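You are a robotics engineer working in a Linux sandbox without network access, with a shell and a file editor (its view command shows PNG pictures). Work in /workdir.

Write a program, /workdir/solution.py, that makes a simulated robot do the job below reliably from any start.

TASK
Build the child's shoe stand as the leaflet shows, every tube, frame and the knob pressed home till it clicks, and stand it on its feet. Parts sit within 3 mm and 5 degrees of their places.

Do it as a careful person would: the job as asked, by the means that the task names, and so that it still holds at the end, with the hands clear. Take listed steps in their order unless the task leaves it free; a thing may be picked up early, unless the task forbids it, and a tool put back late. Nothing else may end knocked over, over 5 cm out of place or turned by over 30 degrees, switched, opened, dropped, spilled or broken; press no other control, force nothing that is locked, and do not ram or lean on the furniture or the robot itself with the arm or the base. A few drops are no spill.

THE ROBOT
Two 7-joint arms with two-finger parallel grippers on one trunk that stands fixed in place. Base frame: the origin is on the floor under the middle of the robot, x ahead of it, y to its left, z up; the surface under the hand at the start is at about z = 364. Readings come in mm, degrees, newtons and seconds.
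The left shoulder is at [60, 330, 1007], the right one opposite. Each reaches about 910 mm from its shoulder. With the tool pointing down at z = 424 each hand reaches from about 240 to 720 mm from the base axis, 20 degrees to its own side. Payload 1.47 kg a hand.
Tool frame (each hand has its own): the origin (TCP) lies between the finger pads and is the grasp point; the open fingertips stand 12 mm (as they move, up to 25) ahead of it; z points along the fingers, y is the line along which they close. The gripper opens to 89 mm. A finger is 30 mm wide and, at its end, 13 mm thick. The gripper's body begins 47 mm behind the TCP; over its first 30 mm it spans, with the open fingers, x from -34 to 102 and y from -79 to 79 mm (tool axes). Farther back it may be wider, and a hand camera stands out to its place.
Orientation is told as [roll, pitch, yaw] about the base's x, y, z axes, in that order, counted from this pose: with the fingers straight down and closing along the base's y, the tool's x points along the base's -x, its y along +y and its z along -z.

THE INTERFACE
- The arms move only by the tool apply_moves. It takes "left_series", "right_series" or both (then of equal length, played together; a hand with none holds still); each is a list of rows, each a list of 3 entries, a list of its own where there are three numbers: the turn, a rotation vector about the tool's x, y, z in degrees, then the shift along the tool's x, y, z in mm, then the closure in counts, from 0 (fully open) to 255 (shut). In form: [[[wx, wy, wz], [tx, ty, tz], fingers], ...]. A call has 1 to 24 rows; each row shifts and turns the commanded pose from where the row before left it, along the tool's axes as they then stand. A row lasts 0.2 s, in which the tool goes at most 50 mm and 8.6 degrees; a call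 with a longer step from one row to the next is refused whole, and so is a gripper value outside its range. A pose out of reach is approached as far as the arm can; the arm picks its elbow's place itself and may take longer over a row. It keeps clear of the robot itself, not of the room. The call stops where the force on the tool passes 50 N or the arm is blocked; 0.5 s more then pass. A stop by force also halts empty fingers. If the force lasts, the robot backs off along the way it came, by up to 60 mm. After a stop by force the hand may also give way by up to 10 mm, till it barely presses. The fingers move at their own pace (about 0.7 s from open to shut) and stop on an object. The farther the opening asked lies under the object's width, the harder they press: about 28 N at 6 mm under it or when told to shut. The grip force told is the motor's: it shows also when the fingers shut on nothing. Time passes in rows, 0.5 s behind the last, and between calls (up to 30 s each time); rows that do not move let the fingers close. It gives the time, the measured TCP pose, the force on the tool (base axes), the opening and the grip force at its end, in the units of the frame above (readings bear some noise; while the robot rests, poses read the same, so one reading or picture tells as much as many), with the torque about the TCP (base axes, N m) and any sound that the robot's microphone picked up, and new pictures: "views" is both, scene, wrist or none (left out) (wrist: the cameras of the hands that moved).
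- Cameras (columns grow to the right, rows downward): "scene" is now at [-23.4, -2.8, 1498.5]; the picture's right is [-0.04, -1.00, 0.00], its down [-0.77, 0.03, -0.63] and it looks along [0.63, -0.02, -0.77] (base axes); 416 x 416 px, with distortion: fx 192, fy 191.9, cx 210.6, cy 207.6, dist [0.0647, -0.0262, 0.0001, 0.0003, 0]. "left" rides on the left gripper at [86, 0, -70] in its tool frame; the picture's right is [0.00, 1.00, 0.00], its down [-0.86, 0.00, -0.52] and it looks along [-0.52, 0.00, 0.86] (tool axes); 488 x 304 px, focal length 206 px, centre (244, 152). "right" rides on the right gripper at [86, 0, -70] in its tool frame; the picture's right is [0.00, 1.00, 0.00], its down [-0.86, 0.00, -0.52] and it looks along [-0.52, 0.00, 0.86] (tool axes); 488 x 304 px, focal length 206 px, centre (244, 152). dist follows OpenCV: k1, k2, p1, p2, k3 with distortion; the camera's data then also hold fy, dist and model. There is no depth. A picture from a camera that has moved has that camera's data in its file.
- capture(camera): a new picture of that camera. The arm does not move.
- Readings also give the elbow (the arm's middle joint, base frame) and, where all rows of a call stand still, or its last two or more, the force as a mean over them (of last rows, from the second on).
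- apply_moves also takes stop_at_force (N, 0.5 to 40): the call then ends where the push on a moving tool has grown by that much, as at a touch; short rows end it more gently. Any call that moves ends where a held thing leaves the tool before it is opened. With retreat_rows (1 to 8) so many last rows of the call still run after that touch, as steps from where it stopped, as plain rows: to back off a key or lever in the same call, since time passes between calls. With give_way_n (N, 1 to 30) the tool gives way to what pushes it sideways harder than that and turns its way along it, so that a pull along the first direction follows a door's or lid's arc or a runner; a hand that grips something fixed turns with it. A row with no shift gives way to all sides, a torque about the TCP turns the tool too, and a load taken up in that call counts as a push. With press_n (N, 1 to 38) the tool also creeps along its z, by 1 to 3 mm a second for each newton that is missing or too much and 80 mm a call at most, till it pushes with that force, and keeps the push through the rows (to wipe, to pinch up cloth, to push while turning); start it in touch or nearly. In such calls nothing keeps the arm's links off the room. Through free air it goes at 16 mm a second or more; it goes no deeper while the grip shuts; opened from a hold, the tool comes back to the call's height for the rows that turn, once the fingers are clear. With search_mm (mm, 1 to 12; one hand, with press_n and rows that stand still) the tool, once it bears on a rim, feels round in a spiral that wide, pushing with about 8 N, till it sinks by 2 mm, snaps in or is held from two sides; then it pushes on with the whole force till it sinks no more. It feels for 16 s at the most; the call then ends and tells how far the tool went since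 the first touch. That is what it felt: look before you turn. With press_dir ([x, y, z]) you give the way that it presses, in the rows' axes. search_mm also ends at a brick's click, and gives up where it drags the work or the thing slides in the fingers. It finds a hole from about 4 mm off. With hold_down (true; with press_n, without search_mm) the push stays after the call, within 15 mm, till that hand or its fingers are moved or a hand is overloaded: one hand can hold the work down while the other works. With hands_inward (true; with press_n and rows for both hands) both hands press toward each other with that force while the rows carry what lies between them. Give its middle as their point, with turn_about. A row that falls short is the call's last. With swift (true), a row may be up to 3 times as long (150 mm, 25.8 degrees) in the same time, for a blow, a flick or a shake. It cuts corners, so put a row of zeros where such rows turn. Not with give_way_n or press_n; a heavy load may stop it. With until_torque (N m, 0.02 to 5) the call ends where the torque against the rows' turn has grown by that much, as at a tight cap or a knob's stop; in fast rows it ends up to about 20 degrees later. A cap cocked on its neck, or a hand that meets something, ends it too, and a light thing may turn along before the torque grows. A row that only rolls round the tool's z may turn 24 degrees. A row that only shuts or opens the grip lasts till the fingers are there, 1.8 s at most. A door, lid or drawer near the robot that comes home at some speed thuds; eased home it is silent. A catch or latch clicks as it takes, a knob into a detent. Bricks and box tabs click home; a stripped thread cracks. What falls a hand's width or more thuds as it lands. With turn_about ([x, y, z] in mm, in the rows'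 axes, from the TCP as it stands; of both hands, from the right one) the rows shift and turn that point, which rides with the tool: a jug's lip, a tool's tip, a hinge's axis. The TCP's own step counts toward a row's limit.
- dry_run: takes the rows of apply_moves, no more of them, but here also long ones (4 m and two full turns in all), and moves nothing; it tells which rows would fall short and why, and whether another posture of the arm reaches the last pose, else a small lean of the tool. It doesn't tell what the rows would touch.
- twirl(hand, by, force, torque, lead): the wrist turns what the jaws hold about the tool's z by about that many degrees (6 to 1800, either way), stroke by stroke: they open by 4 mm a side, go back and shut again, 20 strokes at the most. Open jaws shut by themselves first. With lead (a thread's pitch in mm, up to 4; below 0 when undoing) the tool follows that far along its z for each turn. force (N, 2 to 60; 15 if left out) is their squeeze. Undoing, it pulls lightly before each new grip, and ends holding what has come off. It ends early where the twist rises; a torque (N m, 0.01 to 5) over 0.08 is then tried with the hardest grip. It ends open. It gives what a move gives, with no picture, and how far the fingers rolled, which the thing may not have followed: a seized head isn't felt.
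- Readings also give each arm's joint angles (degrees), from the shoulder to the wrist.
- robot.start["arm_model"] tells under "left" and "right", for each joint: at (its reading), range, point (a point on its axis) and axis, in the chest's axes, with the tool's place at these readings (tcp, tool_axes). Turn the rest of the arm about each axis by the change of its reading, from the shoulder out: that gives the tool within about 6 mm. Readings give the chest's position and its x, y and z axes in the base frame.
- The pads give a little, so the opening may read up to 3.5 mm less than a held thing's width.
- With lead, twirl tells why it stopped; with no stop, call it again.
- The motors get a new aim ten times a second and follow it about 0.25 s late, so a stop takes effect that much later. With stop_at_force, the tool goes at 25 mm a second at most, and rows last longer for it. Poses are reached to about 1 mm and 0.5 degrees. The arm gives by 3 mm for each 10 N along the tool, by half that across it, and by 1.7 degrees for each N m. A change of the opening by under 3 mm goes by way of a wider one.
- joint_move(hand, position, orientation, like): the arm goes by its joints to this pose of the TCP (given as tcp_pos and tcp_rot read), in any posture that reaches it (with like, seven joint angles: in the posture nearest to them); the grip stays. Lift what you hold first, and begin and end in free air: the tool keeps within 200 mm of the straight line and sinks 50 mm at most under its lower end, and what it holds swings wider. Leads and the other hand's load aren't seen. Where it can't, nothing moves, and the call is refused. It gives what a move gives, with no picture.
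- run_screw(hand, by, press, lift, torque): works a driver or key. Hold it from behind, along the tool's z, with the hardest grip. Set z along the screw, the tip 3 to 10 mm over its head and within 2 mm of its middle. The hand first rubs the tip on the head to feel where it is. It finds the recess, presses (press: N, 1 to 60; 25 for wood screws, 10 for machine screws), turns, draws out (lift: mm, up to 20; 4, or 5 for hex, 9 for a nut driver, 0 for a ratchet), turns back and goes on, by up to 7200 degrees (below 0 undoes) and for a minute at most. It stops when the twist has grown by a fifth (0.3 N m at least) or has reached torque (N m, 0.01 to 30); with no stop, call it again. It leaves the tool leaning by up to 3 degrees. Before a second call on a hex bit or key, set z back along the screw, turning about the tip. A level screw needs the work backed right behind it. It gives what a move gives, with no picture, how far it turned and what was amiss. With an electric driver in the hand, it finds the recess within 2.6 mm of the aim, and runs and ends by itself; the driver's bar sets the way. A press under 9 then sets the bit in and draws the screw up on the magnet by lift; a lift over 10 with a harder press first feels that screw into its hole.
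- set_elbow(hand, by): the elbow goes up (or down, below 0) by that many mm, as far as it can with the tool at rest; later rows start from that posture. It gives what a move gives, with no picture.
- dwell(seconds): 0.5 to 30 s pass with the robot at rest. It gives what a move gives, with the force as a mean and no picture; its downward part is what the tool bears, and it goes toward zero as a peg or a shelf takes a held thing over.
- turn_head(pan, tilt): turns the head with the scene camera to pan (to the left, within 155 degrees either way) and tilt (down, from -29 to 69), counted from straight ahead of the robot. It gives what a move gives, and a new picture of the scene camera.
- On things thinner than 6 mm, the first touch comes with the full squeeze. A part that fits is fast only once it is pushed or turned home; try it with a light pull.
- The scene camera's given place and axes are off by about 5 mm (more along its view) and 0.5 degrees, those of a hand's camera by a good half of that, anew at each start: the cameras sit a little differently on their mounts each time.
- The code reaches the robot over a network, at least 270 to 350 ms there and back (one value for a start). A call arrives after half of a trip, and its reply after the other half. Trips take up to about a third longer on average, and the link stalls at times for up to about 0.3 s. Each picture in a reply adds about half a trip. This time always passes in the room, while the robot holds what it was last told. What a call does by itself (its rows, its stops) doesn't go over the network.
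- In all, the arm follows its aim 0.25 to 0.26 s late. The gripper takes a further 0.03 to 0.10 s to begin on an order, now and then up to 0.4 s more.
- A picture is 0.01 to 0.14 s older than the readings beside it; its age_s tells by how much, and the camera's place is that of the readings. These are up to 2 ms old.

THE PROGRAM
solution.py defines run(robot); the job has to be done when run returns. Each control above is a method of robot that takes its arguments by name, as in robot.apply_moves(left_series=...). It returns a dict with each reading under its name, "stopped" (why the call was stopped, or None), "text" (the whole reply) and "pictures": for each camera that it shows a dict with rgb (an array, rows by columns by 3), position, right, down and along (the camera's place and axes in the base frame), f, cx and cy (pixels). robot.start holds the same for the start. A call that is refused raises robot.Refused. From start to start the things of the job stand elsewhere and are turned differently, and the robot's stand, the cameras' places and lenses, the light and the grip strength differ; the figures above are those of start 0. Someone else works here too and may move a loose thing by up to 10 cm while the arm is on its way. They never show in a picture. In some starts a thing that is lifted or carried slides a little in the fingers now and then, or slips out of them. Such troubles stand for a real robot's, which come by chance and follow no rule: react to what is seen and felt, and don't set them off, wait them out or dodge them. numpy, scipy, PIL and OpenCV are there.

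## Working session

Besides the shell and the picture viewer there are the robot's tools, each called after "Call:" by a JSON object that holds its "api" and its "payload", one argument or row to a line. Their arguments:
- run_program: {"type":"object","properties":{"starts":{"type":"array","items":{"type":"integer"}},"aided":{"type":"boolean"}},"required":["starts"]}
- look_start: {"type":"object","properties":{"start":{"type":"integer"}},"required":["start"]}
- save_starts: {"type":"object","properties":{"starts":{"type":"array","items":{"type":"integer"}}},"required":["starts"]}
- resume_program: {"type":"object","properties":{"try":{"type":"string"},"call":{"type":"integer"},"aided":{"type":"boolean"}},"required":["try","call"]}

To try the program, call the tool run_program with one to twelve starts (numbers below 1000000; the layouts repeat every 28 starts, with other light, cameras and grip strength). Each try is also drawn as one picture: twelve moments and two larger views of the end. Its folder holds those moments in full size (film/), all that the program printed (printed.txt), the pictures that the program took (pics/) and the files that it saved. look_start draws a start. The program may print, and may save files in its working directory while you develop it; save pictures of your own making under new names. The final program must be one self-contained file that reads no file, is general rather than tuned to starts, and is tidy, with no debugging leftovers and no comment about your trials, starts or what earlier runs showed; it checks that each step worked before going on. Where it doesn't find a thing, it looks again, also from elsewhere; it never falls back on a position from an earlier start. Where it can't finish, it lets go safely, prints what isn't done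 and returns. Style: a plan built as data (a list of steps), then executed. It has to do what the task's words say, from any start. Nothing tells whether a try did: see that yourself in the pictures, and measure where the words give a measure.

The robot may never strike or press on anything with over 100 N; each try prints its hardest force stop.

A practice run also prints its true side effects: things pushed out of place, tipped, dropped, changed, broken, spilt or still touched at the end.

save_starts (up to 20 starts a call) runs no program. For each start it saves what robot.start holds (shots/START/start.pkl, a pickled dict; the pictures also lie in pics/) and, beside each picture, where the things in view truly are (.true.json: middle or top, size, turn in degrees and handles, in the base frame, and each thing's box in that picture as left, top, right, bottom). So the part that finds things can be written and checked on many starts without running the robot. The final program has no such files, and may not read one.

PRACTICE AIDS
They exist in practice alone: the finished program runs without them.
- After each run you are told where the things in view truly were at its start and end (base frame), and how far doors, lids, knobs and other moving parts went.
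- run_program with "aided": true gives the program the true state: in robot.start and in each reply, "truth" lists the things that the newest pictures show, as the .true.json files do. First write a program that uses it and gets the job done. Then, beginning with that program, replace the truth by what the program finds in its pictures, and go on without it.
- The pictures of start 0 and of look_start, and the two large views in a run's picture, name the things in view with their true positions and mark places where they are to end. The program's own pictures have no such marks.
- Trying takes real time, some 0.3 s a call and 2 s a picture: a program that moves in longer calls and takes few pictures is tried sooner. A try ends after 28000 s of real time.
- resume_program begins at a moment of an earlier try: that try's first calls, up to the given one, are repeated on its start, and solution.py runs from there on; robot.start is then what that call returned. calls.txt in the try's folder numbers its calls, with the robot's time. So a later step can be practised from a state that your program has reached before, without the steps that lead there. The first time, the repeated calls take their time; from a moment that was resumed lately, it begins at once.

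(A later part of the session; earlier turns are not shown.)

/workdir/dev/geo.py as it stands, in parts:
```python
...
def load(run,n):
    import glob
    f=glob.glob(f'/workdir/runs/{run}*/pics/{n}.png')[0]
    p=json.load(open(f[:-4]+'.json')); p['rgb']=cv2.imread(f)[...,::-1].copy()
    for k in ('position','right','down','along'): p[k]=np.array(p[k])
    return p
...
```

```bash
mkdir -p /workdir/src; cd /workdir/src; cat > a_core.py <<'E'
"""Builds the child's shoe stand and stands it on its feet.

The stand is built lying down, apex toward the robot, between the two parts boards:
blue frame, five tubes, white frame, five tubes, red frame, knob. It is then raised
by its handrail. Lengths are in mm, angles in degrees, poses are 4 x 4 matrices.
"""
import itertools

import cv2
import numpy as np
from scipy.spatial.transform import Rotation


class Trouble(Exception):
    """A step did not work."""


# ------------------------------------------------------------------ geometry

def rigid(rotation=None, place=(0, 0, 0)):
    pose = np.eye(4)
    if rotation is not None:
        pose[:3, :3] = rotation
    pose[:3, 3] = place
    return pose


def turn(vector):
    return Rotation.from_rotvec(np.asarray(vector, float), degrees=True).as_matrix()


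def turn_of(rotation):
    return Rotation.from_matrix(rotation[:3, :3]).as_rotvec(degrees=True)


def flat(x, y, z, yaw):
    return rigid(turn([0, 0, yaw]), [x, y, z])


def shifted(pose, x=0.0, y=0.0, z=0.0):
    return rigid(None, [x, y, z]) @ pose


def inv(pose):
    return rigid(pose[:3, :3].T, -pose[:3, :3].T @ pose[:3, 3])


def apply(pose, points):
    return np.asarray(points, float) @ pose[:3, :3].T + pose[:3, 3]


def norm(vector):
    return float(np.linalg.norm(vector))


def wrap(angle):
    return (angle + 180) % 360 - 180


def heading(vector):
    return float(np.degrees(np.arctan2(vector[1], vector[0])))


def yaw_of(pose):
    return heading(pose[:3, 0])


def lean_of(pose):
    return float(np.degrees(np.arccos(np.clip(pose[2, 2], -1, 1))))


def gap(a, b):
    """Distance and angle between two poses."""
    return norm(a[:3, 3] - b[:3, 3]), norm(turn_of(inv(a) @ b))


def blend(a, b, share):
    return rigid(a[:3, :3] @ turn(share * turn_of(inv(a) @ b)),
                 a[:3, 3] + share * (b[:3, 3] - a[:3, 3]))


def between(poses, step, angle):
    """The way through the poses in short steps, without the first pose."""
    way = []
    for a, b in zip(poses, poses[1:]):
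        distance, turned = gap(a, b)
        count = max(1, int(np.ceil(max(distance / step, turned / angle))))
        way += [blend(a, b, (i + 1) / count) for i in range(count)]
    return way


def tool_at(place, azimuth, tilt):
    """Fingers tilted from straight down toward the azimuth, the camera on top."""
    a, t = np.radians([azimuth, tilt])
    x = np.array([np.cos(t) * np.cos(a), np.cos(t) * np.sin(a), np.sin(t)])
    z = np.array([np.sin(t) * np.cos(a), np.sin(t) * np.sin(a), -np.cos(t)])
    return rigid(np.array([x, np.cross(z, x), z]).T, place)


TOOL_ZERO = np.diag([-1.0, 1.0, -1.0])
MOUNT = rigid(np.array([[0, 1, 0], [-0.855, 0, -0.5186], [-0.5186, 0, 0.855]]).T, [86, 0, -70])


def tool_looking(target, distance, azimuth, tilt):
    """The tool pose whose camera has the target in the middle of its picture."""
    tool = tool_at([0, 0, 0], azimuth, tilt)
    return shifted(tool, *(np.asarray(target, float) - apply(tool @ MOUNT, [0, 0, distance])))
E
cat > b_parts.py <<'E'


# ------------------------------------------------------------------ the parts
# A frame's own axes: x from the feet to the apex, z up from its underside.

TABLE_GUESS = 740.0
SOCKETS = np.array([[-80, 48], [-80, -48], [35, 48], [35, -48], [110, 0]], float)
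APEX = 4
FOOT, KNEE, RAIL, BAR = -125.0, 70.0, 78.0, 11.6
TUBE_LENGTH, SOCKET_DEPTH = 140.0, 12.0
SHELF, HANDRAIL = 13.0, 18.0
BAR_HEIGHT = {"blue": 13.0, "white": 13.0, "red": 17.5}
BOSS_HEIGHT = {"blue": 20.0, "white": 30.0, "red": 18.0}
LEVEL = {"blue": 0.0, "white": 136.0, "red": 282.0, "knob": 300.0}
BOARD_HEIGHT, HOLE_PITCH, HOLE_ROW, HOLE_FLOOR = 27.0, 47.0, 30.0, 5.0
KNOB_HEIGHT = 30.0
BARS = [((FOOT, s * RAIL), (KNEE + 2, s * RAIL)) for s in (1, -1)] \
    + [((KNEE, s * RAIL), (110, 0)) for s in (1, -1)] \
    + [((u, -RAIL), (u, RAIL)) for u in (-80, 35)]


def bar(a, b, width, low, high):
    a, b = np.array(a, float), np.array(b, float)
    side = np.array([a[1] - b[1], b[0] - a[0]]) * width / 2 / norm(b - a)
    return np.array([[*q, z] for z in (low, high) for q in (a + side, b + side, b - side, a - side)])


def drum(middle, radius, low, high, corners=24):
    angles = np.arange(corners) * 2 * np.pi / corners
    return np.array([[middle[0] + radius * np.cos(a), middle[1] + radius * np.sin(a), z]
                     for z in (low, high) for a in angles])


class Shape:
    """Convex pieces: those whose outline is traced, and those that only hide edges."""

    def __init__(self, colour, traced, hiding=(), top=0.0):
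        self.colour, self.traced, self.hiding, self.top = colour, list(traced), list(hiding), top
        self.pieces = self.traced + self.hiding


def frame_shape(colour):
    high, boss = BAR_HEIGHT[colour], BOSS_HEIGHT[colour]
    radii = [12.0] * 4 + [14.5]
    if colour == "white":       # only its top faces stand out from the table
        return Shape(colour, [bar(a, b, BAR, high, high) for a, b in BARS]
                     + [drum(s, r, boss - 0.5, boss - 0.5) for s, r in zip(SOCKETS, radii)],
                     [drum(s, r - 0.6, 0, boss - 1) for s, r in zip(SOCKETS, radii)], high)
    peg = [drum(SOCKETS[APEX], 4.5, boss, boss + 11)] if colour == "red" else []
    return Shape(colour, [bar(a, b, BAR, 0.5, high) for a, b in BARS]
                 + [drum(s, r, 0.5, boss - 0.5) for s, r in zip(SOCKETS, radii)], peg, high)


SHAPES = {colour: frame_shape(colour) for colour in BAR_HEIGHT}
SHAPES["board"] = Shape("wood", [bar((-119.8, 0), (119.8, 0), 119.6, 0.5, BOARD_HEIGHT - 0.5)],
                        top=BOARD_HEIGHT)
SHAPES["knob"] = Shape("pale", [drum((0, 0), 14, 24, KNOB_HEIGHT - 0.5), drum((0, 0), 9.5, 0, 24)],
                       top=KNOB_HEIGHT)


def finger_pieces(opening):
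    """The fingers and their links in the tool frame, with some margin."""
    pieces = []
    for side in (1, -1):
        inner = max(opening / 2 - 2, 0)
        tip = 26 - 11 * (opening / 89) ** 2
        for boxes in ([(17, inner, inner + 13, tip), (18, inner, inner + 22, -20)],
                      [(20, inner, inner + 27, -17), (22, inner * 0.6, inner * 0.6 + 62, -52)]):
            pieces.append(np.array([[x, side * y, z] for half, near, far, z in boxes
                                    for x in (half, -half) for y in (near, far)]))
    return pieces
E
cat > c_vision.py <<'E'


# ------------------------------------------------------------------ vision

class View:
    """One picture, with its camera's geometry."""

    def __init__(self, picture, eye, opening=None):
        self.eye = eye
        self.rgb = np.asarray(picture["rgb"], np.float32)
        self.height, self.width = self.rgb.shape[:2]
        self.given = rigid(np.array([picture[k] for k in ("right", "down", "along")], float).T,
                           picture["position"])
        self.focal = np.array([picture["f"], picture.get("fy", picture["f"])], float)
        self.centre = np.array([picture["cx"], picture["cy"]], float) - 0.5
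        self.dist = np.array(picture.get("dist", [0, 0]), float)[:2]
        self.opening = opening
        self.maps = {}

    @property
    def camera(self):
        return self.given @ self.eye.error

    @property
    def tool(self):
        return self.given @ inv(MOUNT)

    def project(self, points, camera=None):
        local = apply(inv(self.camera if camera is None else camera), points)
        xy = local[..., :2] / np.maximum(local[..., 2:], 5.0)
        r2 = np.minimum((xy ** 2).sum(-1, keepdims=True), 2.5)
        return np.clip(xy * (1 + self.dist[0] * r2 + self.dist[1] * r2 ** 2) * self.focal
                       + self.centre, -4000, 4000)

    def inside(self, pixels, margin=2):
        return ((pixels >= margin) & (pixels <= [self.width - 1 - margin, self.height - 1 - margin])).all(-1)

    def sample(self, image, pixels):
        pixels = np.asarray(pixels, np.float32)
        grid = pixels.reshape(-1, pixels.shape[-2], 2)
        values = cv2.remap(image, grid[..., 0], grid[..., 1], cv2.INTER_CUBIC, borderMode=cv2.BORDER_REPLICATE)
        return values.reshape(pixels.shape[:-1] + image.shape[2:])

    def mask(self, pieces, scale=1):
        """Where the convex pieces (base frame) lie in the picture."""
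        mask = np.zeros((self.height * scale, self.width * scale), np.uint8)
        for piece in pieces:
            hull = cv2.convexHull(self.project(piece).astype(np.float32))[:, 0]
            cv2.fillConvexPoly(mask, np.round(((hull + 0.5) * scale - 0.5) * 16).astype(np.int32), 1, shift=4)
        return mask

    def hidden(self, blockers=()):
        fingers = [] if self.opening is None else [apply(self.tool, p) for p in finger_pieces(self.opening)]
        return cv2.dilate(self.mask(fingers + list(blockers)), np.ones((5, 5), np.uint8)).astype(np.float32)

    def table_colour(self):
        """The commonest colour where the table top is expected."""
        grid = np.array([[x, y, TABLE_GUESS] for x in range(560, 960, 10) for y in range(-450, 450, 10)])
        pixels = self.project(grid)
        pixels = pixels[self.inside(pixels) & (self.sample(self.hidden(), pixels) < 0.5)]
        if len(pixels) < 100:
            pixels = np.array([[u, v] for u in range(0, self.width, 8) for v in range(0, self.height // 2, 8)])
        colours = self.sample(self.rgb, pixels) + 1
        colour = np.median(colours, 0)
        for _ in range(4):
            off = np.log(np.maximum(colours, 1) / colour)
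            apart = np.ptp(off, axis=1) + 0.15 * abs(off.mean(1))
            colour = np.median(colours[apart <= np.percentile(apart, 40)], 0)
        return np.maximum(colour, 5).astype(np.float32)

    def map(self, colour):
        """How strongly each pixel has this colour, the table counting as neutral."""
        if not self.maps:
            table = self.table_colour()
            if self.eye.tint is None:
                self.eye.tint = table / table.mean()
            r, g, b = cv2.split(cv2.GaussianBlur(self.rgb, (0, 0), 0.6) / (self.eye.tint * table.mean()))
            grey = (r + g + b) / 3
            self.maps = {"blue": b - r, "red": r - 2 * g + b, "wood": g - b, "grey": grey,
                         "white": grey, "pale": b}
        return self.maps[colour]


class Eye:
    """What is learnt about one camera: how it sits on its mount, and its colour cast."""

    def __init__(self):
        self.error = np.eye(4)
        self.tint = None


def nudge(six):
    return rigid(turn(six[3:]), six[:3])


def plan_view(view, colour, z, box, cell):
    """The colour map seen from straight above on the plane z, and where it is valid."""
    x, y = np.meshgrid(np.arange(box[0], box[1], cell), np.arange(box[2], box[3], cell))
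    pixels = view.project(np.stack([x, y, np.full_like(x, z)], -1))
    valid = view.inside(pixels) & (view.sample(view.hidden(), pixels) < 0.5)
    return view.sample(view.map(colour), pixels), valid


def search(view, name, z, box=(420, 1100, -750, 750), count=3):
    """Rough poses (score, pose) of a part that lies flat on the plane z, the best first."""
    shape, cell = SHAPES[name], 2.0 if name == "knob" else 4.0
    half = 13 if name == "knob" else 42
    pad = half * cell
    wide = (box[0] - pad, box[1] + pad, box[2] - pad, box[3] + pad)
    image, valid = plan_view(view, shape.colour, z + shape.top, wide, cell)
    if name in ("white", "knob"):
        image = np.clip(image - 1, 0, 0.5)
    else:
        image = np.clip(image, 0, 0.25 if name == "board" else 0.5)
    image = (image * valid).astype(np.float32)
    found = []
    for yaw in {"knob": [0], "board": range(-180, 0, 5)}.get(name, range(-180, 180, 5)):
        fine = np.zeros(((2 * half + 1) * 4,) * 2, np.uint8)
        for piece in shape.traced:
            corners = (apply(flat(0, 0, 0, yaw), piece)[:, :2] / cell + half + 0.5) * 4
            cv2.fillConvexPoly(fine, cv2.convexHull(np.round(corners - 0.5).astype(np.int32)), 255)
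        body = cv2.resize(fine, (2 * half + 1,) * 2, interpolation=cv2.INTER_AREA).astype(np.float32) / 255
        around = cv2.dilate((body > 0.5).astype(np.uint8), np.ones((11, 11), np.uint8)) * (body < 0.05)
        kernel = (body / body.sum() - around / around.sum()).astype(np.float32)
        score = cv2.matchTemplate(image, kernel, cv2.TM_CCORR)
        for _ in range(2):
            _, best, _, (i, j) = cv2.minMaxLoc(score)
            found.append((best, flat(box[0] + i * cell, box[2] + j * cell, z, yaw)))
            cv2.circle(score, (i, j), int(half * 0.7), -1.0, -1)
    distinct = []
    for score, pose in sorted(found, key=lambda item: -item[0]):
        if all(gap(pose, other)[0] > half * cell * 0.5 or (name != "board" and gap(pose, other)[1] > 25)
               for _, other in distinct):
            distinct.append((score, pose))
    return distinct[:count]


def outline(view, shape, pose, hidden):
    """Points of the shape's outline (own axes) that the view should show, with their normals."""
    points, normals = [], []
    for piece in shape.traced:
        pixels = view.project(apply(pose, piece))
        hull = cv2.convexHull(pixels.astype(np.float32), returnPoints=False)[:, 0]
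        middle = pixels[hull].mean(0)
        for a, b in zip(hull, np.roll(hull, -1)):
            edge = pixels[b] - pixels[a]
            if norm(edge) > 0.3:
                normal = np.array([edge[1], -edge[0]]) / norm(edge)
                count = int(np.clip(norm(edge) / 2.5, 1, 150))
                shares = (np.arange(count)[:, None] + 0.5) / count
                points.append(piece[a] + shares * (piece[b] - piece[a]))
                normals.append(np.tile(normal * np.sign(normal @ (pixels[a] - middle)), (count, 1)))
    if not points:
        return np.zeros((0, 3)), np.zeros((0, 2))
    points, normals = np.vstack(points), np.vstack(normals)
    pixels = view.project(apply(pose, points))
    keep = view.inside(pixels, 5) & (view.sample(hidden, pixels) < 0.5)
    keep &= apply(inv(view.camera) @ pose, points)[:, 2] > 25
    own = view.mask([apply(pose, piece) for piece in shape.pieces], 3)
    for out in (1.0, 2.5, 4.0):
        cells = np.clip(((pixels + out * normals + 0.5) * 3).astype(int), 0, [own.shape[1] - 1, own.shape[0] - 1])
        keep &= own[cells[:, 1], cells[:, 0]] == 0
    return points[keep], normals[keep]


class Trace:
    """The edges found in a view near a shape's expected outline."""

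    def __init__(self, view, shape, pose, hidden, span):
        points, normals = outline(view, shape, pose, hidden)
        self.view, self.expected = view, len(points)
        self.points, self.normals, self.pixels = points[:0], normals[:0], normals[:0]
        if len(points) < 8:
            return
        pixels = view.project(apply(pose, points))
        offsets = np.arange(-span - 1, span + 1.01, 0.25)
        profile = view.sample(view.map(shape.colour), pixels[:, None] + normals[:, None] * offsets[None, :, None])
        drop, offsets = profile[:, :-6] - profile[:, 6:], offsets[3:-3]
        best = (drop * (1 - 0.3 * (offsets / (span + 1)) ** 2)).argmax(1)
        inner, rows = np.clip(best, 1, len(offsets) - 2), np.arange(len(best))
        a, b, c = drop[rows, inner - 1], drop[rows, inner], drop[rows, inner + 1]
        at = offsets[inner] + np.clip(0.125 * (a - c) / np.minimum(a - 2 * b + c, -1e-9), -0.4, 0.4)
        keep = (best == inner) & (b > max(0.25 * np.percentile(b, 70), 0.025))
        self.points, self.normals = points[keep], normals[keep]
        self.pixels = (pixels + normals * at[:, None])[keep]

    def errors(self, pose, camera=None):
        return ((self.view.project(apply(pose, self.points), camera) - self.pixels) * self.normals).sum(1)


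def solve(errors, spread, rounds=3):
    """Robust least squares for parameters that are expected within their spread of zero."""
    spread = np.asarray(spread, float)
    x = np.zeros(len(spread))
    first = errors(x)
    slopes = np.array([(errors(step) - first) / 0.01 for step in 0.01 * np.eye(len(x))]).T
    for _ in range(rounds * 2):
        now = first + slopes @ x
        weight = 1 / (1 + (now / max(0.5, 2 * np.median(abs(now)))) ** 2)
        x = -np.linalg.solve(slopes.T @ (slopes * weight[:, None]) + np.diag(2 / spread ** 2),
                             slopes.T @ (first * weight))
    return x


FLAT = (30, 30, 1e-3, 1e-3, 1e-3, 10)
ROUND = (30, 30, 1e-3, 1e-3, 1e-3, 1e-3)
FREE = (20, 20, 20, 8, 8, 8)


class Fit:
    """A shape's pose refined on the edges in one or more views."""

    def __init__(self, views, name, pose, freedom=FLAT, blockers=(), spans=(7, 5, 3, 2)):
        shape = SHAPES[name]
        hidden = [view.hidden(blockers) for view in views]
        self.count = self.share = 0
        for span in spans:
            self.pose = pose
            self.traces = [Trace(view, shape, pose, mask, span) for view, mask in zip(views, hidden)]
            if sum(len(trace.points) for trace in self.traces) < 12:
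                return
            pose = pose @ nudge(solve(lambda x: self.errors(self.pose @ nudge(x)), freedom))
        self.pose = pose
        self.count = int((abs(self.errors(pose)) < 1.0).sum())
        self.share = self.count / sum(trace.expected for trace in self.traces)

    def errors(self, pose):
        return np.concatenate([trace.errors(pose) for trace in self.traces])
E
cd /workdir/dev; cat > lib.py <<'E'
import glob,pickle,json,sys,time
exec(''.join(open(f).read() for f in sorted(glob.glob('/workdir/src/*.py'))))
np.set_printoptions(precision=2,suppress=True,linewidth=200)
def truth0(s):
    th={}
    for c in ('scene','left','right'):
        for t in json.load(open(f'/workdir/shots/{s}/pics/000_{c}.true.json'))['things']: th[(t['name'],tuple(t['centre']))]=t
    return list(th.values())
def xyw(T): return np.array([T[0,3],T[1,3],yaw_of(T)])
def draw(view,items,sc=2,blockers=()):
    im=cv2.resize(view.rgb.astype(np.uint8)[...,::-1],None,fx=sc,fy=sc,interpolation=cv2.INTER_CUBIC).copy()
    h=view.hidden(blockers)
    cs,_=cv2.findContours(cv2.resize(h.astype(np.uint8),None,fx=sc,fy=sc),0,1); cv2.drawContours(im,cs,-1,(255,0,255),1)
    for name,T in items:
        P,N=outline(view,SHAPES[name],T,h)
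        for q in view.project(apply(T,P)): cv2.circle(im,tuple(((q+.5)*sc).astype(int)),0,(0,255,0),-1)
    return im
def tile(ims,cols,out='/workdir/dev/a.png'):
    H=max(i.shape[0] for i in ims);W=max(i.shape[1] for i in ims)
    ims=[np.pad(i,((0,H-i.shape[0]),(0,W-i.shape[1]),(0,0))) for i in ims]
    while len(ims)%cols: ims.append(np.zeros((H,W,3),np.uint8))
    cv2.imwrite(out,np.vstack([np.hstack(ims[i:i+cols]) for i in range(0,len(ims),cols)]))
E
cat > t1.py <<'E'
from lib import *
ims=[]
for s in range(28):
    d=pickle.load(open(f'../shots/{s}/start.pkl','rb')); v=View(d['pictures']['scene'],Eye()); T=truth0(s); out=f'{s:2d} '
    for n in ('blue','white','red'):
        t=[t for t in T if n in t['name']][0]; c=search(v,n,740)
        e=xyw(c[0][1])-[*t['centre'][:2],t['yaw']]; e[2]=wrap(e[2]); out+=f"{n} {np.round(e).astype(int)} {c[0][0]:.2f}/{c[1][0]:.2f} "
    c=search(v,'board',740); out+=' '.join(f'{np.round(xyw(p)).astype(int)} {sc:.2f}' for sc,p in c)
    print(out)
    x,y=np.meshgrid(np.arange(450,1200,4.),np.arange(-750,750,4.),indexing='ij')
    im=v.sample(v.rgb,v.project(np.stack([x,y,x*0+740],-1))).clip(0,255).astype(np.uint8)[::-1,::-1,::-1].copy()
    for xx in (500,550): im[int((1200-xx)/4),::3]=(0,255,255)
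    ims.append(im)
tile(ims,5)
E
time python3 t1.py
```

```text
 0 blue [ 9 -9  0] 0.23/0.18 white [12 -9  0] 0.18/0.13 red [  8 -11   1] 0.27/0.21 [ 640 -278  -95] 0.15 [612 258 -90] 0.15
 1 blue [-3  5 -2] 0.26/0.20 white [85 49 38] 0.10/0.09 red [-1  7  0] 0.25/0.18 [ 628 -286  -75] 0.16 [592 298 -85] 0.15
 2 blue [1 4 1] 0.31/0.24 white [4 3 1] 0.31/0.23 red [7 7 1] 0.23/0.20 [592 182 -85] 0.16 [ 620 -358  -90] 0.15 [ 652 -438  -25] 0.09
 3 blue [-1 -5 -2] 0.21/0.16 white [ 0 -3  0] 0.27/0.20 red [ 3 -8  1] 0.26/0.20 [ 600  282 -100] 0.16 [ 624 -282  -90] 0.15 [ 652  350 -180] 0.08
 4 blue [-11   5  -2] 0.23/0.18 white [-8  4 -2] 0.23/0.16 red [-14   8  -2] 0.26/0.19 [620 250 -85] 0.16 [ 612 -326  -90] 0.16
 5 blue [ 1 -7 -2] 0.23/0.19 white [ 5 -7  3] 0.22/0.17 red [ 2 -4 -1] 0.29/0.21 [600 218 -85] 0.17 [ 628 -326  -90] 0.16
 6 blue [-5 -8  0] 0.25/0.18 white [ 0 -5 -5] 0.15/0.12 red [-3 -9  0] 0.24/0.20 [620 270 -90] 0.16 [ 612 -282  -90] 0.15 [ 656 -210 -170] 0.09
 7 blue [-1  3  2] 0.24/0.19 white [ 3  5 -2] 0.23/0.18 red [-8  8 -4] 0.26/0.21 [592 278 -95] 0.16 [ 616 -270  -90] 0.16 [ 660 -342   -5] 0.09
 8 blue [-17   2   2] 0.21/0.17 white [-24  -1  -2] 0.25/0.20 red [-24   9   0] 0.28/0.21 [ 580  294 -100] 0.18 [ 608 -258  -85] 0.16 [ 652 -330  -10] 0.08
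 9 blue [ 1  2 -2] 0.27/0.21 white [ 6  0 -2] 0.21/0.14 red [ 1  0 -2] 0.27/0.21 [624 178 -90] 0.16 [ 632 -362  -95] 0.16
10 blue [0 5 0] 0.25/0.18 white [ 1  7 -1] 0.23/0.18 red [0 5 0] 0.27/0.19 [616 286 -95] 0.16 [ 632 -262  -90] 0.15
11 blue [ -1 -10  -1] 0.24/0.18 white [ -7 -14  -1] 0.24/0.18 red [ 1 -6  4] 0.29/0.23 [616 266 -90] 0.17 [ 624 -282  -90] 0.16
12 blue [-18  11   0] 0.19/0.15 white [-16   7   0] 0.22/0.17 red [-23  14   0] 0.26/0.20 [616 302 -85] 0.16 [ 604 -254  -95] 0.16 [ 640 -330  -15] 0.08
13 blue [ 3 -1  0] 0.23/0.17 white [ 8 -1  0] 0.23/0.18 red [ 2 -1  0] 0.24/0.19 [ 624 -274  -90] 0.16 [612 302 -95] 0.15 [ 668 -202 -170] 0.09
14 blue [ 3  2 -1] 0.25/0.20 white [5 2 1] 0.28/0.23 red [ 1  4 -2] 0.28/0.20 [624 290 -90] 0.16 [ 640 -286  -90] 0.16
15 blue [-1 -2  0] 0.25/0.20 white [-2 -1  2] 0.26/0.20 red [-2  4  0] 0.29/0.22 [ 632 -274  -90] 0.16 [604 286 -80] 0.16
16 blue [4 8 0] 0.26/0.20 white [ 4  4 -1] 0.24/0.19 red [-1 11  0] 0.28/0.21 [ 640 -278  -75] 0.17 [612 278 -85] 0.16
17 blue [ 2 -7 -1] 0.24/0.19 white [ 5 -8 -1] 0.25/0.16 red [ 4 -9 -1] 0.28/0.21 [672 382 -95] 0.15 [ 668 -186  -90] 0.14
18 blue [0 1 0] 0.24/0.19 white [4 1 0] 0.22/0.15 red [0 1 1] 0.28/0.23 [ 624 -274  -90] 0.15 [620 294 -80] 0.15
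19 blue [-9  2  1] 0.29/0.22 white [-8  0  1] 0.21/0.15 red [-7  9  4] 0.26/0.20 [592 278 -85] 0.16 [ 616 -270  -90] 0.16
20 blue [-19 -15  -1] 0.23/0.17 white [-16 -20  -3] 0.16/0.13 red [-28 -11  -1] 0.28/0.21 [596 350 -90] 0.16 [ 604 -182  -90] 0.15
21 blue [-1  6  2] 0.22/0.17 white [2 9 2] 0.24/0.19 red [-4 12  2] 0.27/0.20 [ 612  302 -100] 0.15 [ 620 -266  -85] 0.15
22 blue [4 5 0] 0.24/0.19 white [ 9  5 -3] 0.23/0.19 red [-2  7 -2] 0.28/0.21 [ 644 -282  -80] 0.15 [ 620  286 -100] 0.15 [ 668  358 -175] 0.08
23 blue [-8 -3  0] 0.23/0.18 white [ -8 -10   2] 0.21/0.17 red [-8  1  0] 0.24/0.19 [ 612  178 -105] 0.17 [ 628 -366  -90] 0.15
24 blue [9 2 0] 0.22/0.18 white [18  5 -2] 0.17/0.13 red [11 -1  0] 0.19/0.18 [612 334 -85] 0.15 [ 640 -226  -90] 0.14
25 blue [-4 -3  3] 0.27/0.22 white [-5 -3 -1] 0.27/0.21 red [ 2 -6 -3] 0.29/0.22 [ 624 -286  -85] 0.15 [600 286 -90] 0.15
26 blue [-10  -1   2] 0.23/0.18 white [-6 -4  2] 0.21/0.17 red [-15   3   2] 0.27/0.21 [620 194 -95] 0.16 [ 620 -366  -85] 0.16
27 blue [-1  0 -2] 0.22/0.17 white [ 2 -1 -2] 0.28/0.21 red [-3  3 -2] 0.26/0.20 [620 190 -85] 0.17 [ 628 -366  -90] 0.16
real	0m45.439s
user	0m44.463s
sys	0m1.065s
```

View /workdir/dev/a.png

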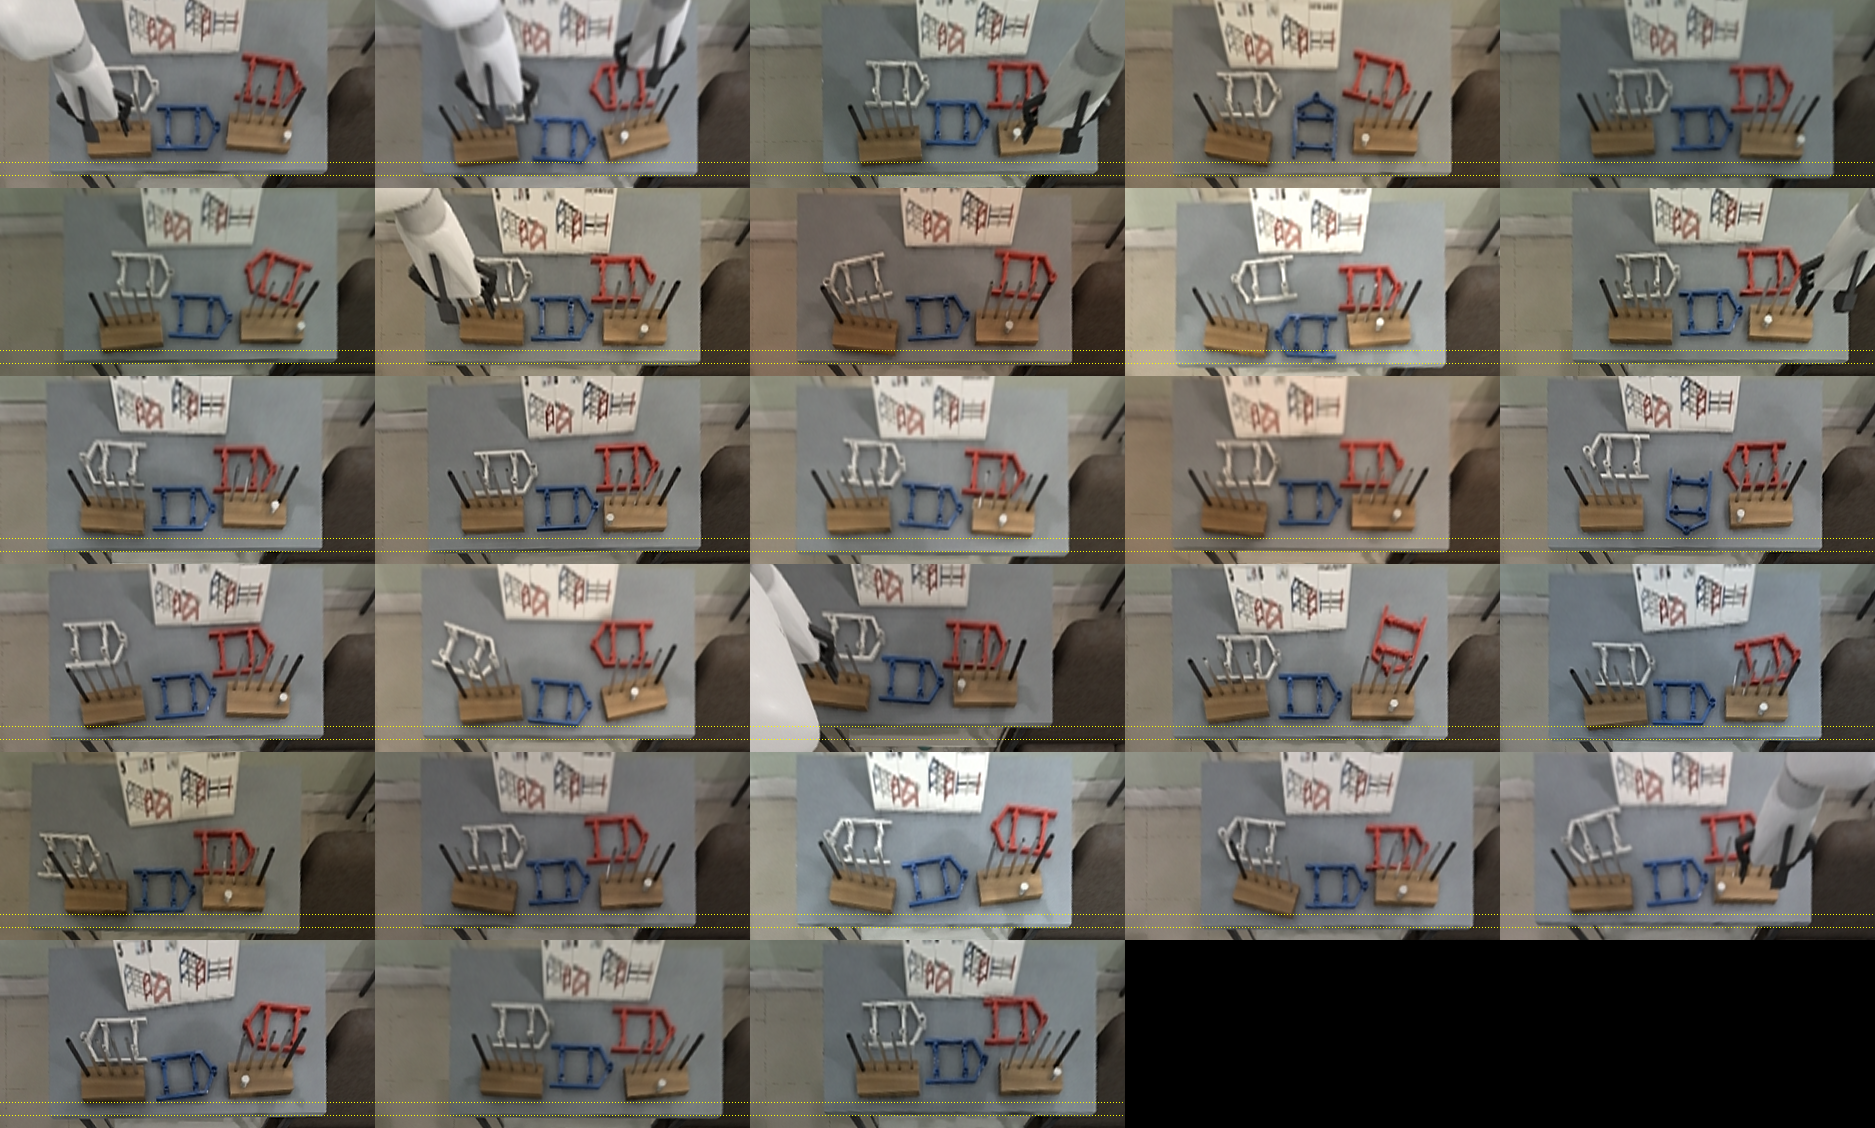

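```bash
cd /workdir/src; cat > d_plan.py <<'E'


# ------------------------------------------------------------------ reach and room

SHOULDER = {"left": np.array([60.0, 330.0, 1007.0]), "right": np.array([60.0, -330.0, 1007.0])}
SIDE = {"left": 1, "right": -1}
WRIST_BACK, WRIST_OFFSET, WRIST_REACH = 247.0, 76.0, 638.0
FINGER_TIP, FINGER_HALF = 24.5, 15.0


def outward(hand, place):
    """The direction from a shoulder to a place, seen from above."""
    return heading(np.asarray(place)[:2] - SHOULDER[hand][:2])


def spare_reach(hand, tool):
    """How much farther the arm could stretch; below zero where the pose is not reached."""
    axis = tool[:3, 2]
    span = SHOULDER[hand] - (tool[:3, 3] - WRIST_BACK * axis)
    along = span @ axis
    spare = WRIST_REACH - np.hypot(along, norm(span - along * axis) - WRIST_OFFSET)
    facing = abs(wrap(heading(tool[:3, 1]) + 90 - outward(hand, tool[:3, 3])))
    return float(min(spare, 3 * (140 - facing)))


def hand_balls(opening):
    """The gripper and wrist as balls (x, y, z, radius) in the tool frame."""
    half = opening / 2
    balls = [(0, 0, -82, 36), (0, 0, -125, 45), (0, 0, -170, 48), (0, 0, -215, 50), (0, 0, -250, 50),
             (-76, 0, -247, 52), (84, 0, -76, 26), (50, 0, -85, 25)]
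    for s in (1, -1):
        balls += [(x, s * (half + 5), z, 7) for x in (-9, 9) for z in (17, 2, -13)]
        balls += [(0, s * (half + 14), -30, 16), (0, s * (half / 2 + 36), -58, 20), (0, s * 26, -85, 34)]
    return np.array(balls, float)


def frame_balls(colour):
    balls = [(*(np.array(a) + t * (np.array(b) - np.array(a))), 8, 8)
             for a, b in BARS for t in np.linspace(0.02, 0.98, 12)]
    balls += [(*s, z, 13) for s in SOCKETS for z in (12, BOSS_HEIGHT[colour] - 12)]
    return np.array(balls, float)


def box(pose, size):
    """A box that stands on the origin of the pose."""
    return pose @ rigid(None, [0, 0, size[2] / 2]), np.array(size, float) / 2


def frame_boxes(colour, pose):
    boxes = [box(pose @ flat(*(np.add(a, b) / 2), 0, heading(np.subtract(b, a))),
                 (norm(np.subtract(b, a)), BAR, BAR_HEIGHT[colour])) for a, b in BARS]
    return boxes + [box(pose @ flat(*s, 0, 0), (25, 25, BOSS_HEIGHT[colour])) for s in SOCKETS]


def box_corners(item):
    return apply(item[0], item[1] * np.array(list(itertools.product((1, -1), repeat=3))))


def room(poses, balls, boxes):
    """The least gap between the balls, taken through the poses, and the boxes."""
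    if not boxes or not len(poses):
        return 100.0
    middles = np.vstack([apply(pose, balls[:, :3]) for pose in poses])
    radii = np.tile(balls[:, 3], len(poses))
    least = 100.0
    for pose, half in boxes:
        out = abs((middles - pose[:3, 3]) @ pose[:3, :3]) - half
        distance = np.sqrt((np.maximum(out, 0) ** 2).sum(1)) + np.minimum(out.max(1), 0)
        least = min(least, float((distance - radii).min()))
    return least


def bar_grasp(place, direction, tilt, clearance=2.0):
    """The tool, in a frame's axes, with its fingertips astride a bar and just off the table."""
    t = np.radians(tilt)
    ahead = FINGER_TIP * np.sin(t) - FINGER_HALF * np.cos(t) * min(tilt / 35, 1)
    along = np.array([np.cos(np.radians(direction)), np.sin(np.radians(direction))])
    return tool_at([*(np.array(place) - ahead * along),
                    FINGER_TIP * np.cos(t) + FINGER_HALF * np.sin(t) + clearance], direction, tilt)


def frame_grasps():
    """(cost, tool in the frame's axes); those near the frame's middle cost least."""
    roof = heading([110 - KNEE, -RAIL])
    bars = [(0, (35, 0), 90), (14, (-80, 0), 90), (18, (-15, RAIL), 0), (18, (-15, -RAIL), 0),
            (22, (88, 43), roof), (22, (88, -43), -roof)]
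    return [(cost + abs(tilt - 22) * 0.35, bar_grasp(place, direction + back, tilt))
            for cost, place, direction in bars for back in (0, 180) for tilt in range(0, 60, 5)]


BAR_OPENING = 32.0


def carry_ways(hand, start, hover):
    """Ways for a frame from where it lies to just over its place, the simplest first."""
    high = hover[2, 3] - start[2, 3]
    for lift in (50, 170):
        up = shifted(start, z=lift)
        if lift > high:
            yield [start, up, shifted(hover, z=lift - high), hover]
            yield [start, up, flat(*hover[:2, 3], up[2, 3], yaw_of(start)), shifted(hover, z=lift - high), hover]
    for aside, x in itertools.product((SIDE[hand] * 230, SIDE[hand] * 290, SIDE[hand] * 360, -SIDE[hand] * 250), (0, -70, 60)):
        via = shifted(hover, x=x, y=aside, z=max(10, 75 - high))
        over = shifted(hover, z=max(0, 75 - high))
        for lift in (75, 130, 35):
            up = shifted(start, z=lift)
            yield [start, up, via, over, hover]
            yield [start, up, flat(*via[:2, 3], max(up[2, 3], start[2, 3] + 75), yaw_of(start)), via, over, hover]


def plan_carry(colour, start, goal, boxes, hands=("left", "right"), hover_by=22.0):
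    """Yields (hand, grasp, way of the frame) to take a frame to its goal, the best first."""
    hover = shifted(goal, z=hover_by)
    balls, body = hand_balls(BAR_OPENING), frame_balls(colour)
    choices = []
    for hand, (cost, grasp) in itertools.product(hands, frame_grasps()):
        spare = min(spare_reach(hand, pose @ grasp) for pose in
                    (start, shifted(start, z=60), goal, shifted(hover, z=20)))
        if spare > 0:
            choices.append((cost + 0.5 * max(0, 35 - spare), hand, grasp))
    for cost, hand, grasp in sorted(choices, key=lambda item: item[0]):
        if room([shifted(pose, z=z) @ grasp for pose in (start, goal) for z in (0, 30, 60)], balls, boxes) < 3:
            continue
        for way in carry_ways(hand, start, hover):
            steps = between(way[1:], 25, 8)
            tools = [pose @ grasp for pose in steps]
            if (min(spare_reach(hand, tool) for tool in tools) > 0
                    and room(between([shifted(start, z=32), way[1]], 15, 8), body, boxes) > 2
                    and room(steps, body, boxes) > 8 and room(tools, balls, boxes) > 10):
                yield hand, grasp, way
                break


def choose_site(edge, middle, boxes):
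    """The blue frame's place: apex toward the robot, near the table's edge, clear of all else."""
    body = frame_balls("blue")
    best = None
    for x, y, yaw in itertools.product((0, 10, 20, 35), range(-90, 91, 10), (180, 172, 188)):
        pose = flat(edge + 135 + x, middle + y, boxes[0][0][2, 3] - boxes[0][1][2], yaw)
        cost = 3 * max(0, 22 - room([pose], body, boxes)) + 0.3 * x + 0.1 * abs(y) \
            + 0.15 * abs(middle + y) + 0.8 * abs(yaw - 180)
        if best is None or cost < best[0]:
            best = cost, pose
    return best[1]
E
cd /workdir/dev; cat > t2.py <<'E'
from lib import *
def layout(s):
    T=truth0(s); P={}
    for n in ('blue','white','red'):
        t=[t for t in T if n in t['name']][0]; P[n]=flat(*t['centre'][:2],740,t['yaw'])
    k=[t for t in T if 'knob' in t['name']][0]; P['knob']=flat(*k['centre'][:2],767,0)
    for t in T:
        if 'handrail' in t['name']:
            left=t['centre'][1]>0; P['left' if left else 'right']=flat(*t['centre'][:2],740,t['yaw'])@flat(94 if left else -94,-30,0,0)
    return P
def tubes(B): return [box(B@flat(u,30,5,0),(16,16,140)) for u in (-94,-47,0,47,94)]
def desc(g,way): return f"bar {np.round(g[:2,3])} az {heading(g[:3,1])+90:.0f} tilt {np.degrees(np.arccos(-g[2,2])):.0f} n{len(way)}"
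if __name__=='__main__':
  rng=np.random.default_rng(0)
  for s in range(28):
    P=layout(s); edge=560 if s==17 else 510; t0=time.time()
    boards=[box(P[h],(240,120,27)) for h in ('left','right')]+[box(P['knob'],(28,28,30))]
    fr={n:frame_boxes(n,P[n]) for n in ('white','red')}
    B=boards+tubes(P['left'])+tubes(P['right'])+fr['white']+fr['red']
    site=choose_site(edge,(P['left'][1,3]+P['right'][1,3])/2,B)
    print(s,'site',xyw(site),round(room([site],frame_balls('blue'),B)))
    st=frame_boxes('blue',site)+[box(site@flat(*q,8,0),(16,16,140)) for q in SOCKETS]
    st2=st+frame_boxes('white',shifted(site,z=136))+[box(site@flat(*q,154,0),(16,16,140)) for q in SOCKETS]
    for n,Bx in (('blue',B),('white',boards+tubes(P['right'])+fr['red']+st),('red',boards+st2)):
        r=next(plan_carry(n,P[n],shifted(site,z=LEVEL[n]),Bx,hover_by=26),None)
        print('     ',n,round(yaw_of(P[n])),r and (r[0],desc(r[1],r[2]),round(min(spare_reach(r[0],w@r[1]) for w in r[2]))),round(time.time()-t0,1))
E
time python3 t2.py
```

```text
0 site [645.     0.13 180.  ] 51
      blue -90 ('left', 'bar [35. -0.] az 90 tilt 20 n4', 72) 0.4
      white -90 ('left', 'bar [35. -1.] az 90 tilt 25 n4', 28) 0.5
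      red -101 None 16.4
1 site [645.   -18.79 180.  ] 29
      blue -93 ('left', 'bar [35. -0.] az 90 tilt 20 n4', 97) 0.5
      white -93 ('left', 'bar [35. -0.] az 90 tilt 20 n4', 33) 0.5
      red 95 None 26.9
2 site [645.   -51.61 180.  ] 24
      blue -91 ('right', 'bar [35. -0.] az 90 tilt 20 n4', 51) 0.4
      white -91 ('left', 'bar [35. -4.] az 90 tilt 40 n4', 32) 0.5
      red -91 None 14.6
3 site [645.     4.31 180.  ] 42
      blue -3 ('right', 'bar [35. -0.] az 90 tilt 20 n4', 16) 0.4
      white -90 ('left', 'bar [35. -0.] az 90 tilt 20 n4', 20) 0.5
      red -106 None 21.3
4 site [645.   -25.94 180.  ] 29
      blue -88 ('right', 'bar [35. -0.] az 90 tilt 20 n4', 36) 0.5
      white -88 ('left', 'bar [35. -2.] az 90 tilt 35 n4', 40) 0.6
      red -88 None 7.3
5 site [645.   -20.31 180.  ] 30
      blue -93 ('left', 'bar [35. -0.] az 90 tilt 20 n4', 41) 0.5
      white -93 ('left', 'bar [35. -2.] az 90 tilt 35 n4', 39) 0.6
      red 71 None 31.4
6 site [645.     1.05 180.  ] 23
      blue -90 ('left', 'bar [35. -0.] az 90 tilt 20 n4', 72) 0.4
      white -90 ('left', 'bar [35. -1.] az 90 tilt 25 n4', 28) 0.5
      red -90 None 20.5
7 site [645.    -0.67 180.  ] 63
      blue -87 ('left', 'bar [35. -0.] az 90 tilt 20 n4', 56) 0.5
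      white 102 ('left', 'bar [35.  0.] az 270 tilt 15 n4', 6) 0.5
      red -96 None 15.1
8 site [ 645.    -23.44 -172.  ] 8
      blue 88 ('right', 'bar [35.  0.] az 270 tilt 20 n4', 96) 0.4
      white 97 ('left', 'bar [-14.  78.] az 180 tilt 30 n4', 8) 0.5
      red -90 None 22.7
9 site [645.   -52.74 180.  ] 23
      blue -88 ('right', 'bar [35. -0.] az 90 tilt 20 n4', 28) 0.6
      white -88 ('left', 'bar [35. -2.] az 90 tilt 35 n4', 29) 0.7
      red -88 None 3.7
10 site [645.     7.16 180.  ] 31
      blue -90 ('left', 'bar [35. -0.] az 90 tilt 20 n4', 82) 0.4
      white 86 ('left', 'bar [-15.  78.] az 180 tilt 20 n4', -11) 0.5
      red -90 None 11.7
11 site [645.     4.01 180.  ] 33
      blue -89 ('left', 'bar [35. -0.] az 90 tilt 20 n4', 67) 0.5
      white -89 ('left', 'bar [35. -1.] az 90 tilt 25 n4', 37) 0.6
      red -89 None 20.2
12 site [645.   3. 180.] 26
      blue -95 ('left', 'bar [35. -0.] az 90 tilt 20 n4', 69) 0.4
      white -95 ('left', 'bar [35. -2.] az 90 tilt 35 n4', 37) 0.5
      red -95 None 22.6
13 site [645.     2.99 180.  ] 25
      blue -90 ('left', 'bar [35. -0.] az 90 tilt 20 n4', 66) 0.5
      white -90 ('left', 'bar [35. -1.] az 90 tilt 25 n4', 21) 0.6
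      red -90 None 21.3
14 site [645.    0.9 180. ] 62
      blue 176 ('left', 'bar [35. -0.] az 90 tilt 20 n4', 69) 0.4
      white 89 ('left', 'bar [ 93. -33.] az 243 tilt 55 n4', 14) 0.5
      red 92 None 42.9
15 site [645.     7.86 180.  ] 22
      blue -85 ('left', 'bar [35. -0.] az 90 tilt 20 n4', 73) 0.6
      white -87 ('left', 'bar [35. -4.] az 90 tilt 40 n4', 39) 0.7
      red -85 None 13.8
16 site [645.    -8.21 180.  ] 65
      blue -95 ('left', 'bar [35. -0.] az 90 tilt 20 n4', 107) 0.6
      white -109 ('left', 'bar [35. -0.] az 90 tilt 20 n4', 21) 0.7
      red 90 None 26.4
17 site [695.    99.68 180.  ] 28
      blue -94 ('left', 'bar [35. -0.] az 90 tilt 20 n4', 81) 0.6
      white -94 ('left', 'bar [35. -7.] az 90 tilt 45 n4', 37) 0.7
      red -94 None 0.7
18 site [645.    -0.63 180.  ] 46
      blue -90 ('left', 'bar [35. -0.] az 90 tilt 20 n4', 82) 0.5
      white -90 ('left', 'bar [35. -0.] az 90 tilt 20 n4', 20) 0.6
      red 164 None 57.7
19 site [645.     0.87 180.  ] 38
      blue -91 ('left', 'bar [35. -0.] az 90 tilt 20 n4', 100) 0.4
      white -91 ('left', 'bar [35. -0.] az 90 tilt 20 n4', 36) 0.5
      red -79 None 7.6
20 site [645.    99.75 180.  ] 25
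      blue -89 ('left', 'bar [35. -0.] az 90 tilt 20 n4', 134) 0.5
      white -92 ('left', 'bar [35. -0.] az 90 tilt 20 n4', 44) 0.5
      red -89 None 2.9
21 site [645.     8.08 180.  ] 27
      blue -87 ('left', 'bar [35. -0.] az 90 tilt 20 n4', 67) 0.6
      white -87 ('left', 'bar [35. -0.] az 90 tilt 20 n4', 20) 0.7
      red -87 None 16.2
22 site [645.    -2.12 180.  ] 71
      blue -80 ('left', 'bar [35. -0.] az 90 tilt 20 n4', 51) 0.7
      white 88 ('left', 'bar [35.  0.] az 270 tilt 15 n4', -7) 0.8
      red 82 None 22.8
23 site [645.   -62.55 180.  ] 27
      blue -90 ('right', 'bar [35. -0.] az 90 tilt 20 n4', 57) 0.4
      white 83 ('left', 'bar [ 93. -33.] az 243 tilt 55 n4', 19) 0.5
      red -90 None 8.9
24 site [645.    42.32 180.  ] 23
      blue -85 ('left', 'bar [35. -0.] az 90 tilt 20 n4', 92) 0.4
      white 107 ('left', 'bar [35.  0.] az 270 tilt 20 n4', 14) 0.4
      red -85 None 10.6
25 site [645.     6.08 180.  ] 67
      blue -83 ('left', 'bar [35. -0.] az 90 tilt 20 n4', 78) 0.4
      white 91 ('left', 'bar [35.  0.] az 270 tilt 10 n4', 2) 0.5
      red 83 None 34.2
26 site [645.   -36.48 180.  ] 25
      blue -92 ('right', 'bar [35. -0.] az 90 tilt 20 n4', 19) 0.6
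      white -92 ('left', 'bar [35. -4.] az 90 tilt 40 n4', 33) 0.7
      red -92 None 19.3
27 site [645.   -49.55 180.  ] 32
      blue -88 ('right', 'bar [35. -0.] az 90 tilt 20 n4', 26) 0.6
      white -88 ('left', 'bar [35. -4.] az 90 tilt 40 n4', 35) 0.7
      red -88 None 2.5
real	8m43.306s
user	8m42.679s
sys	0m0.193s
```

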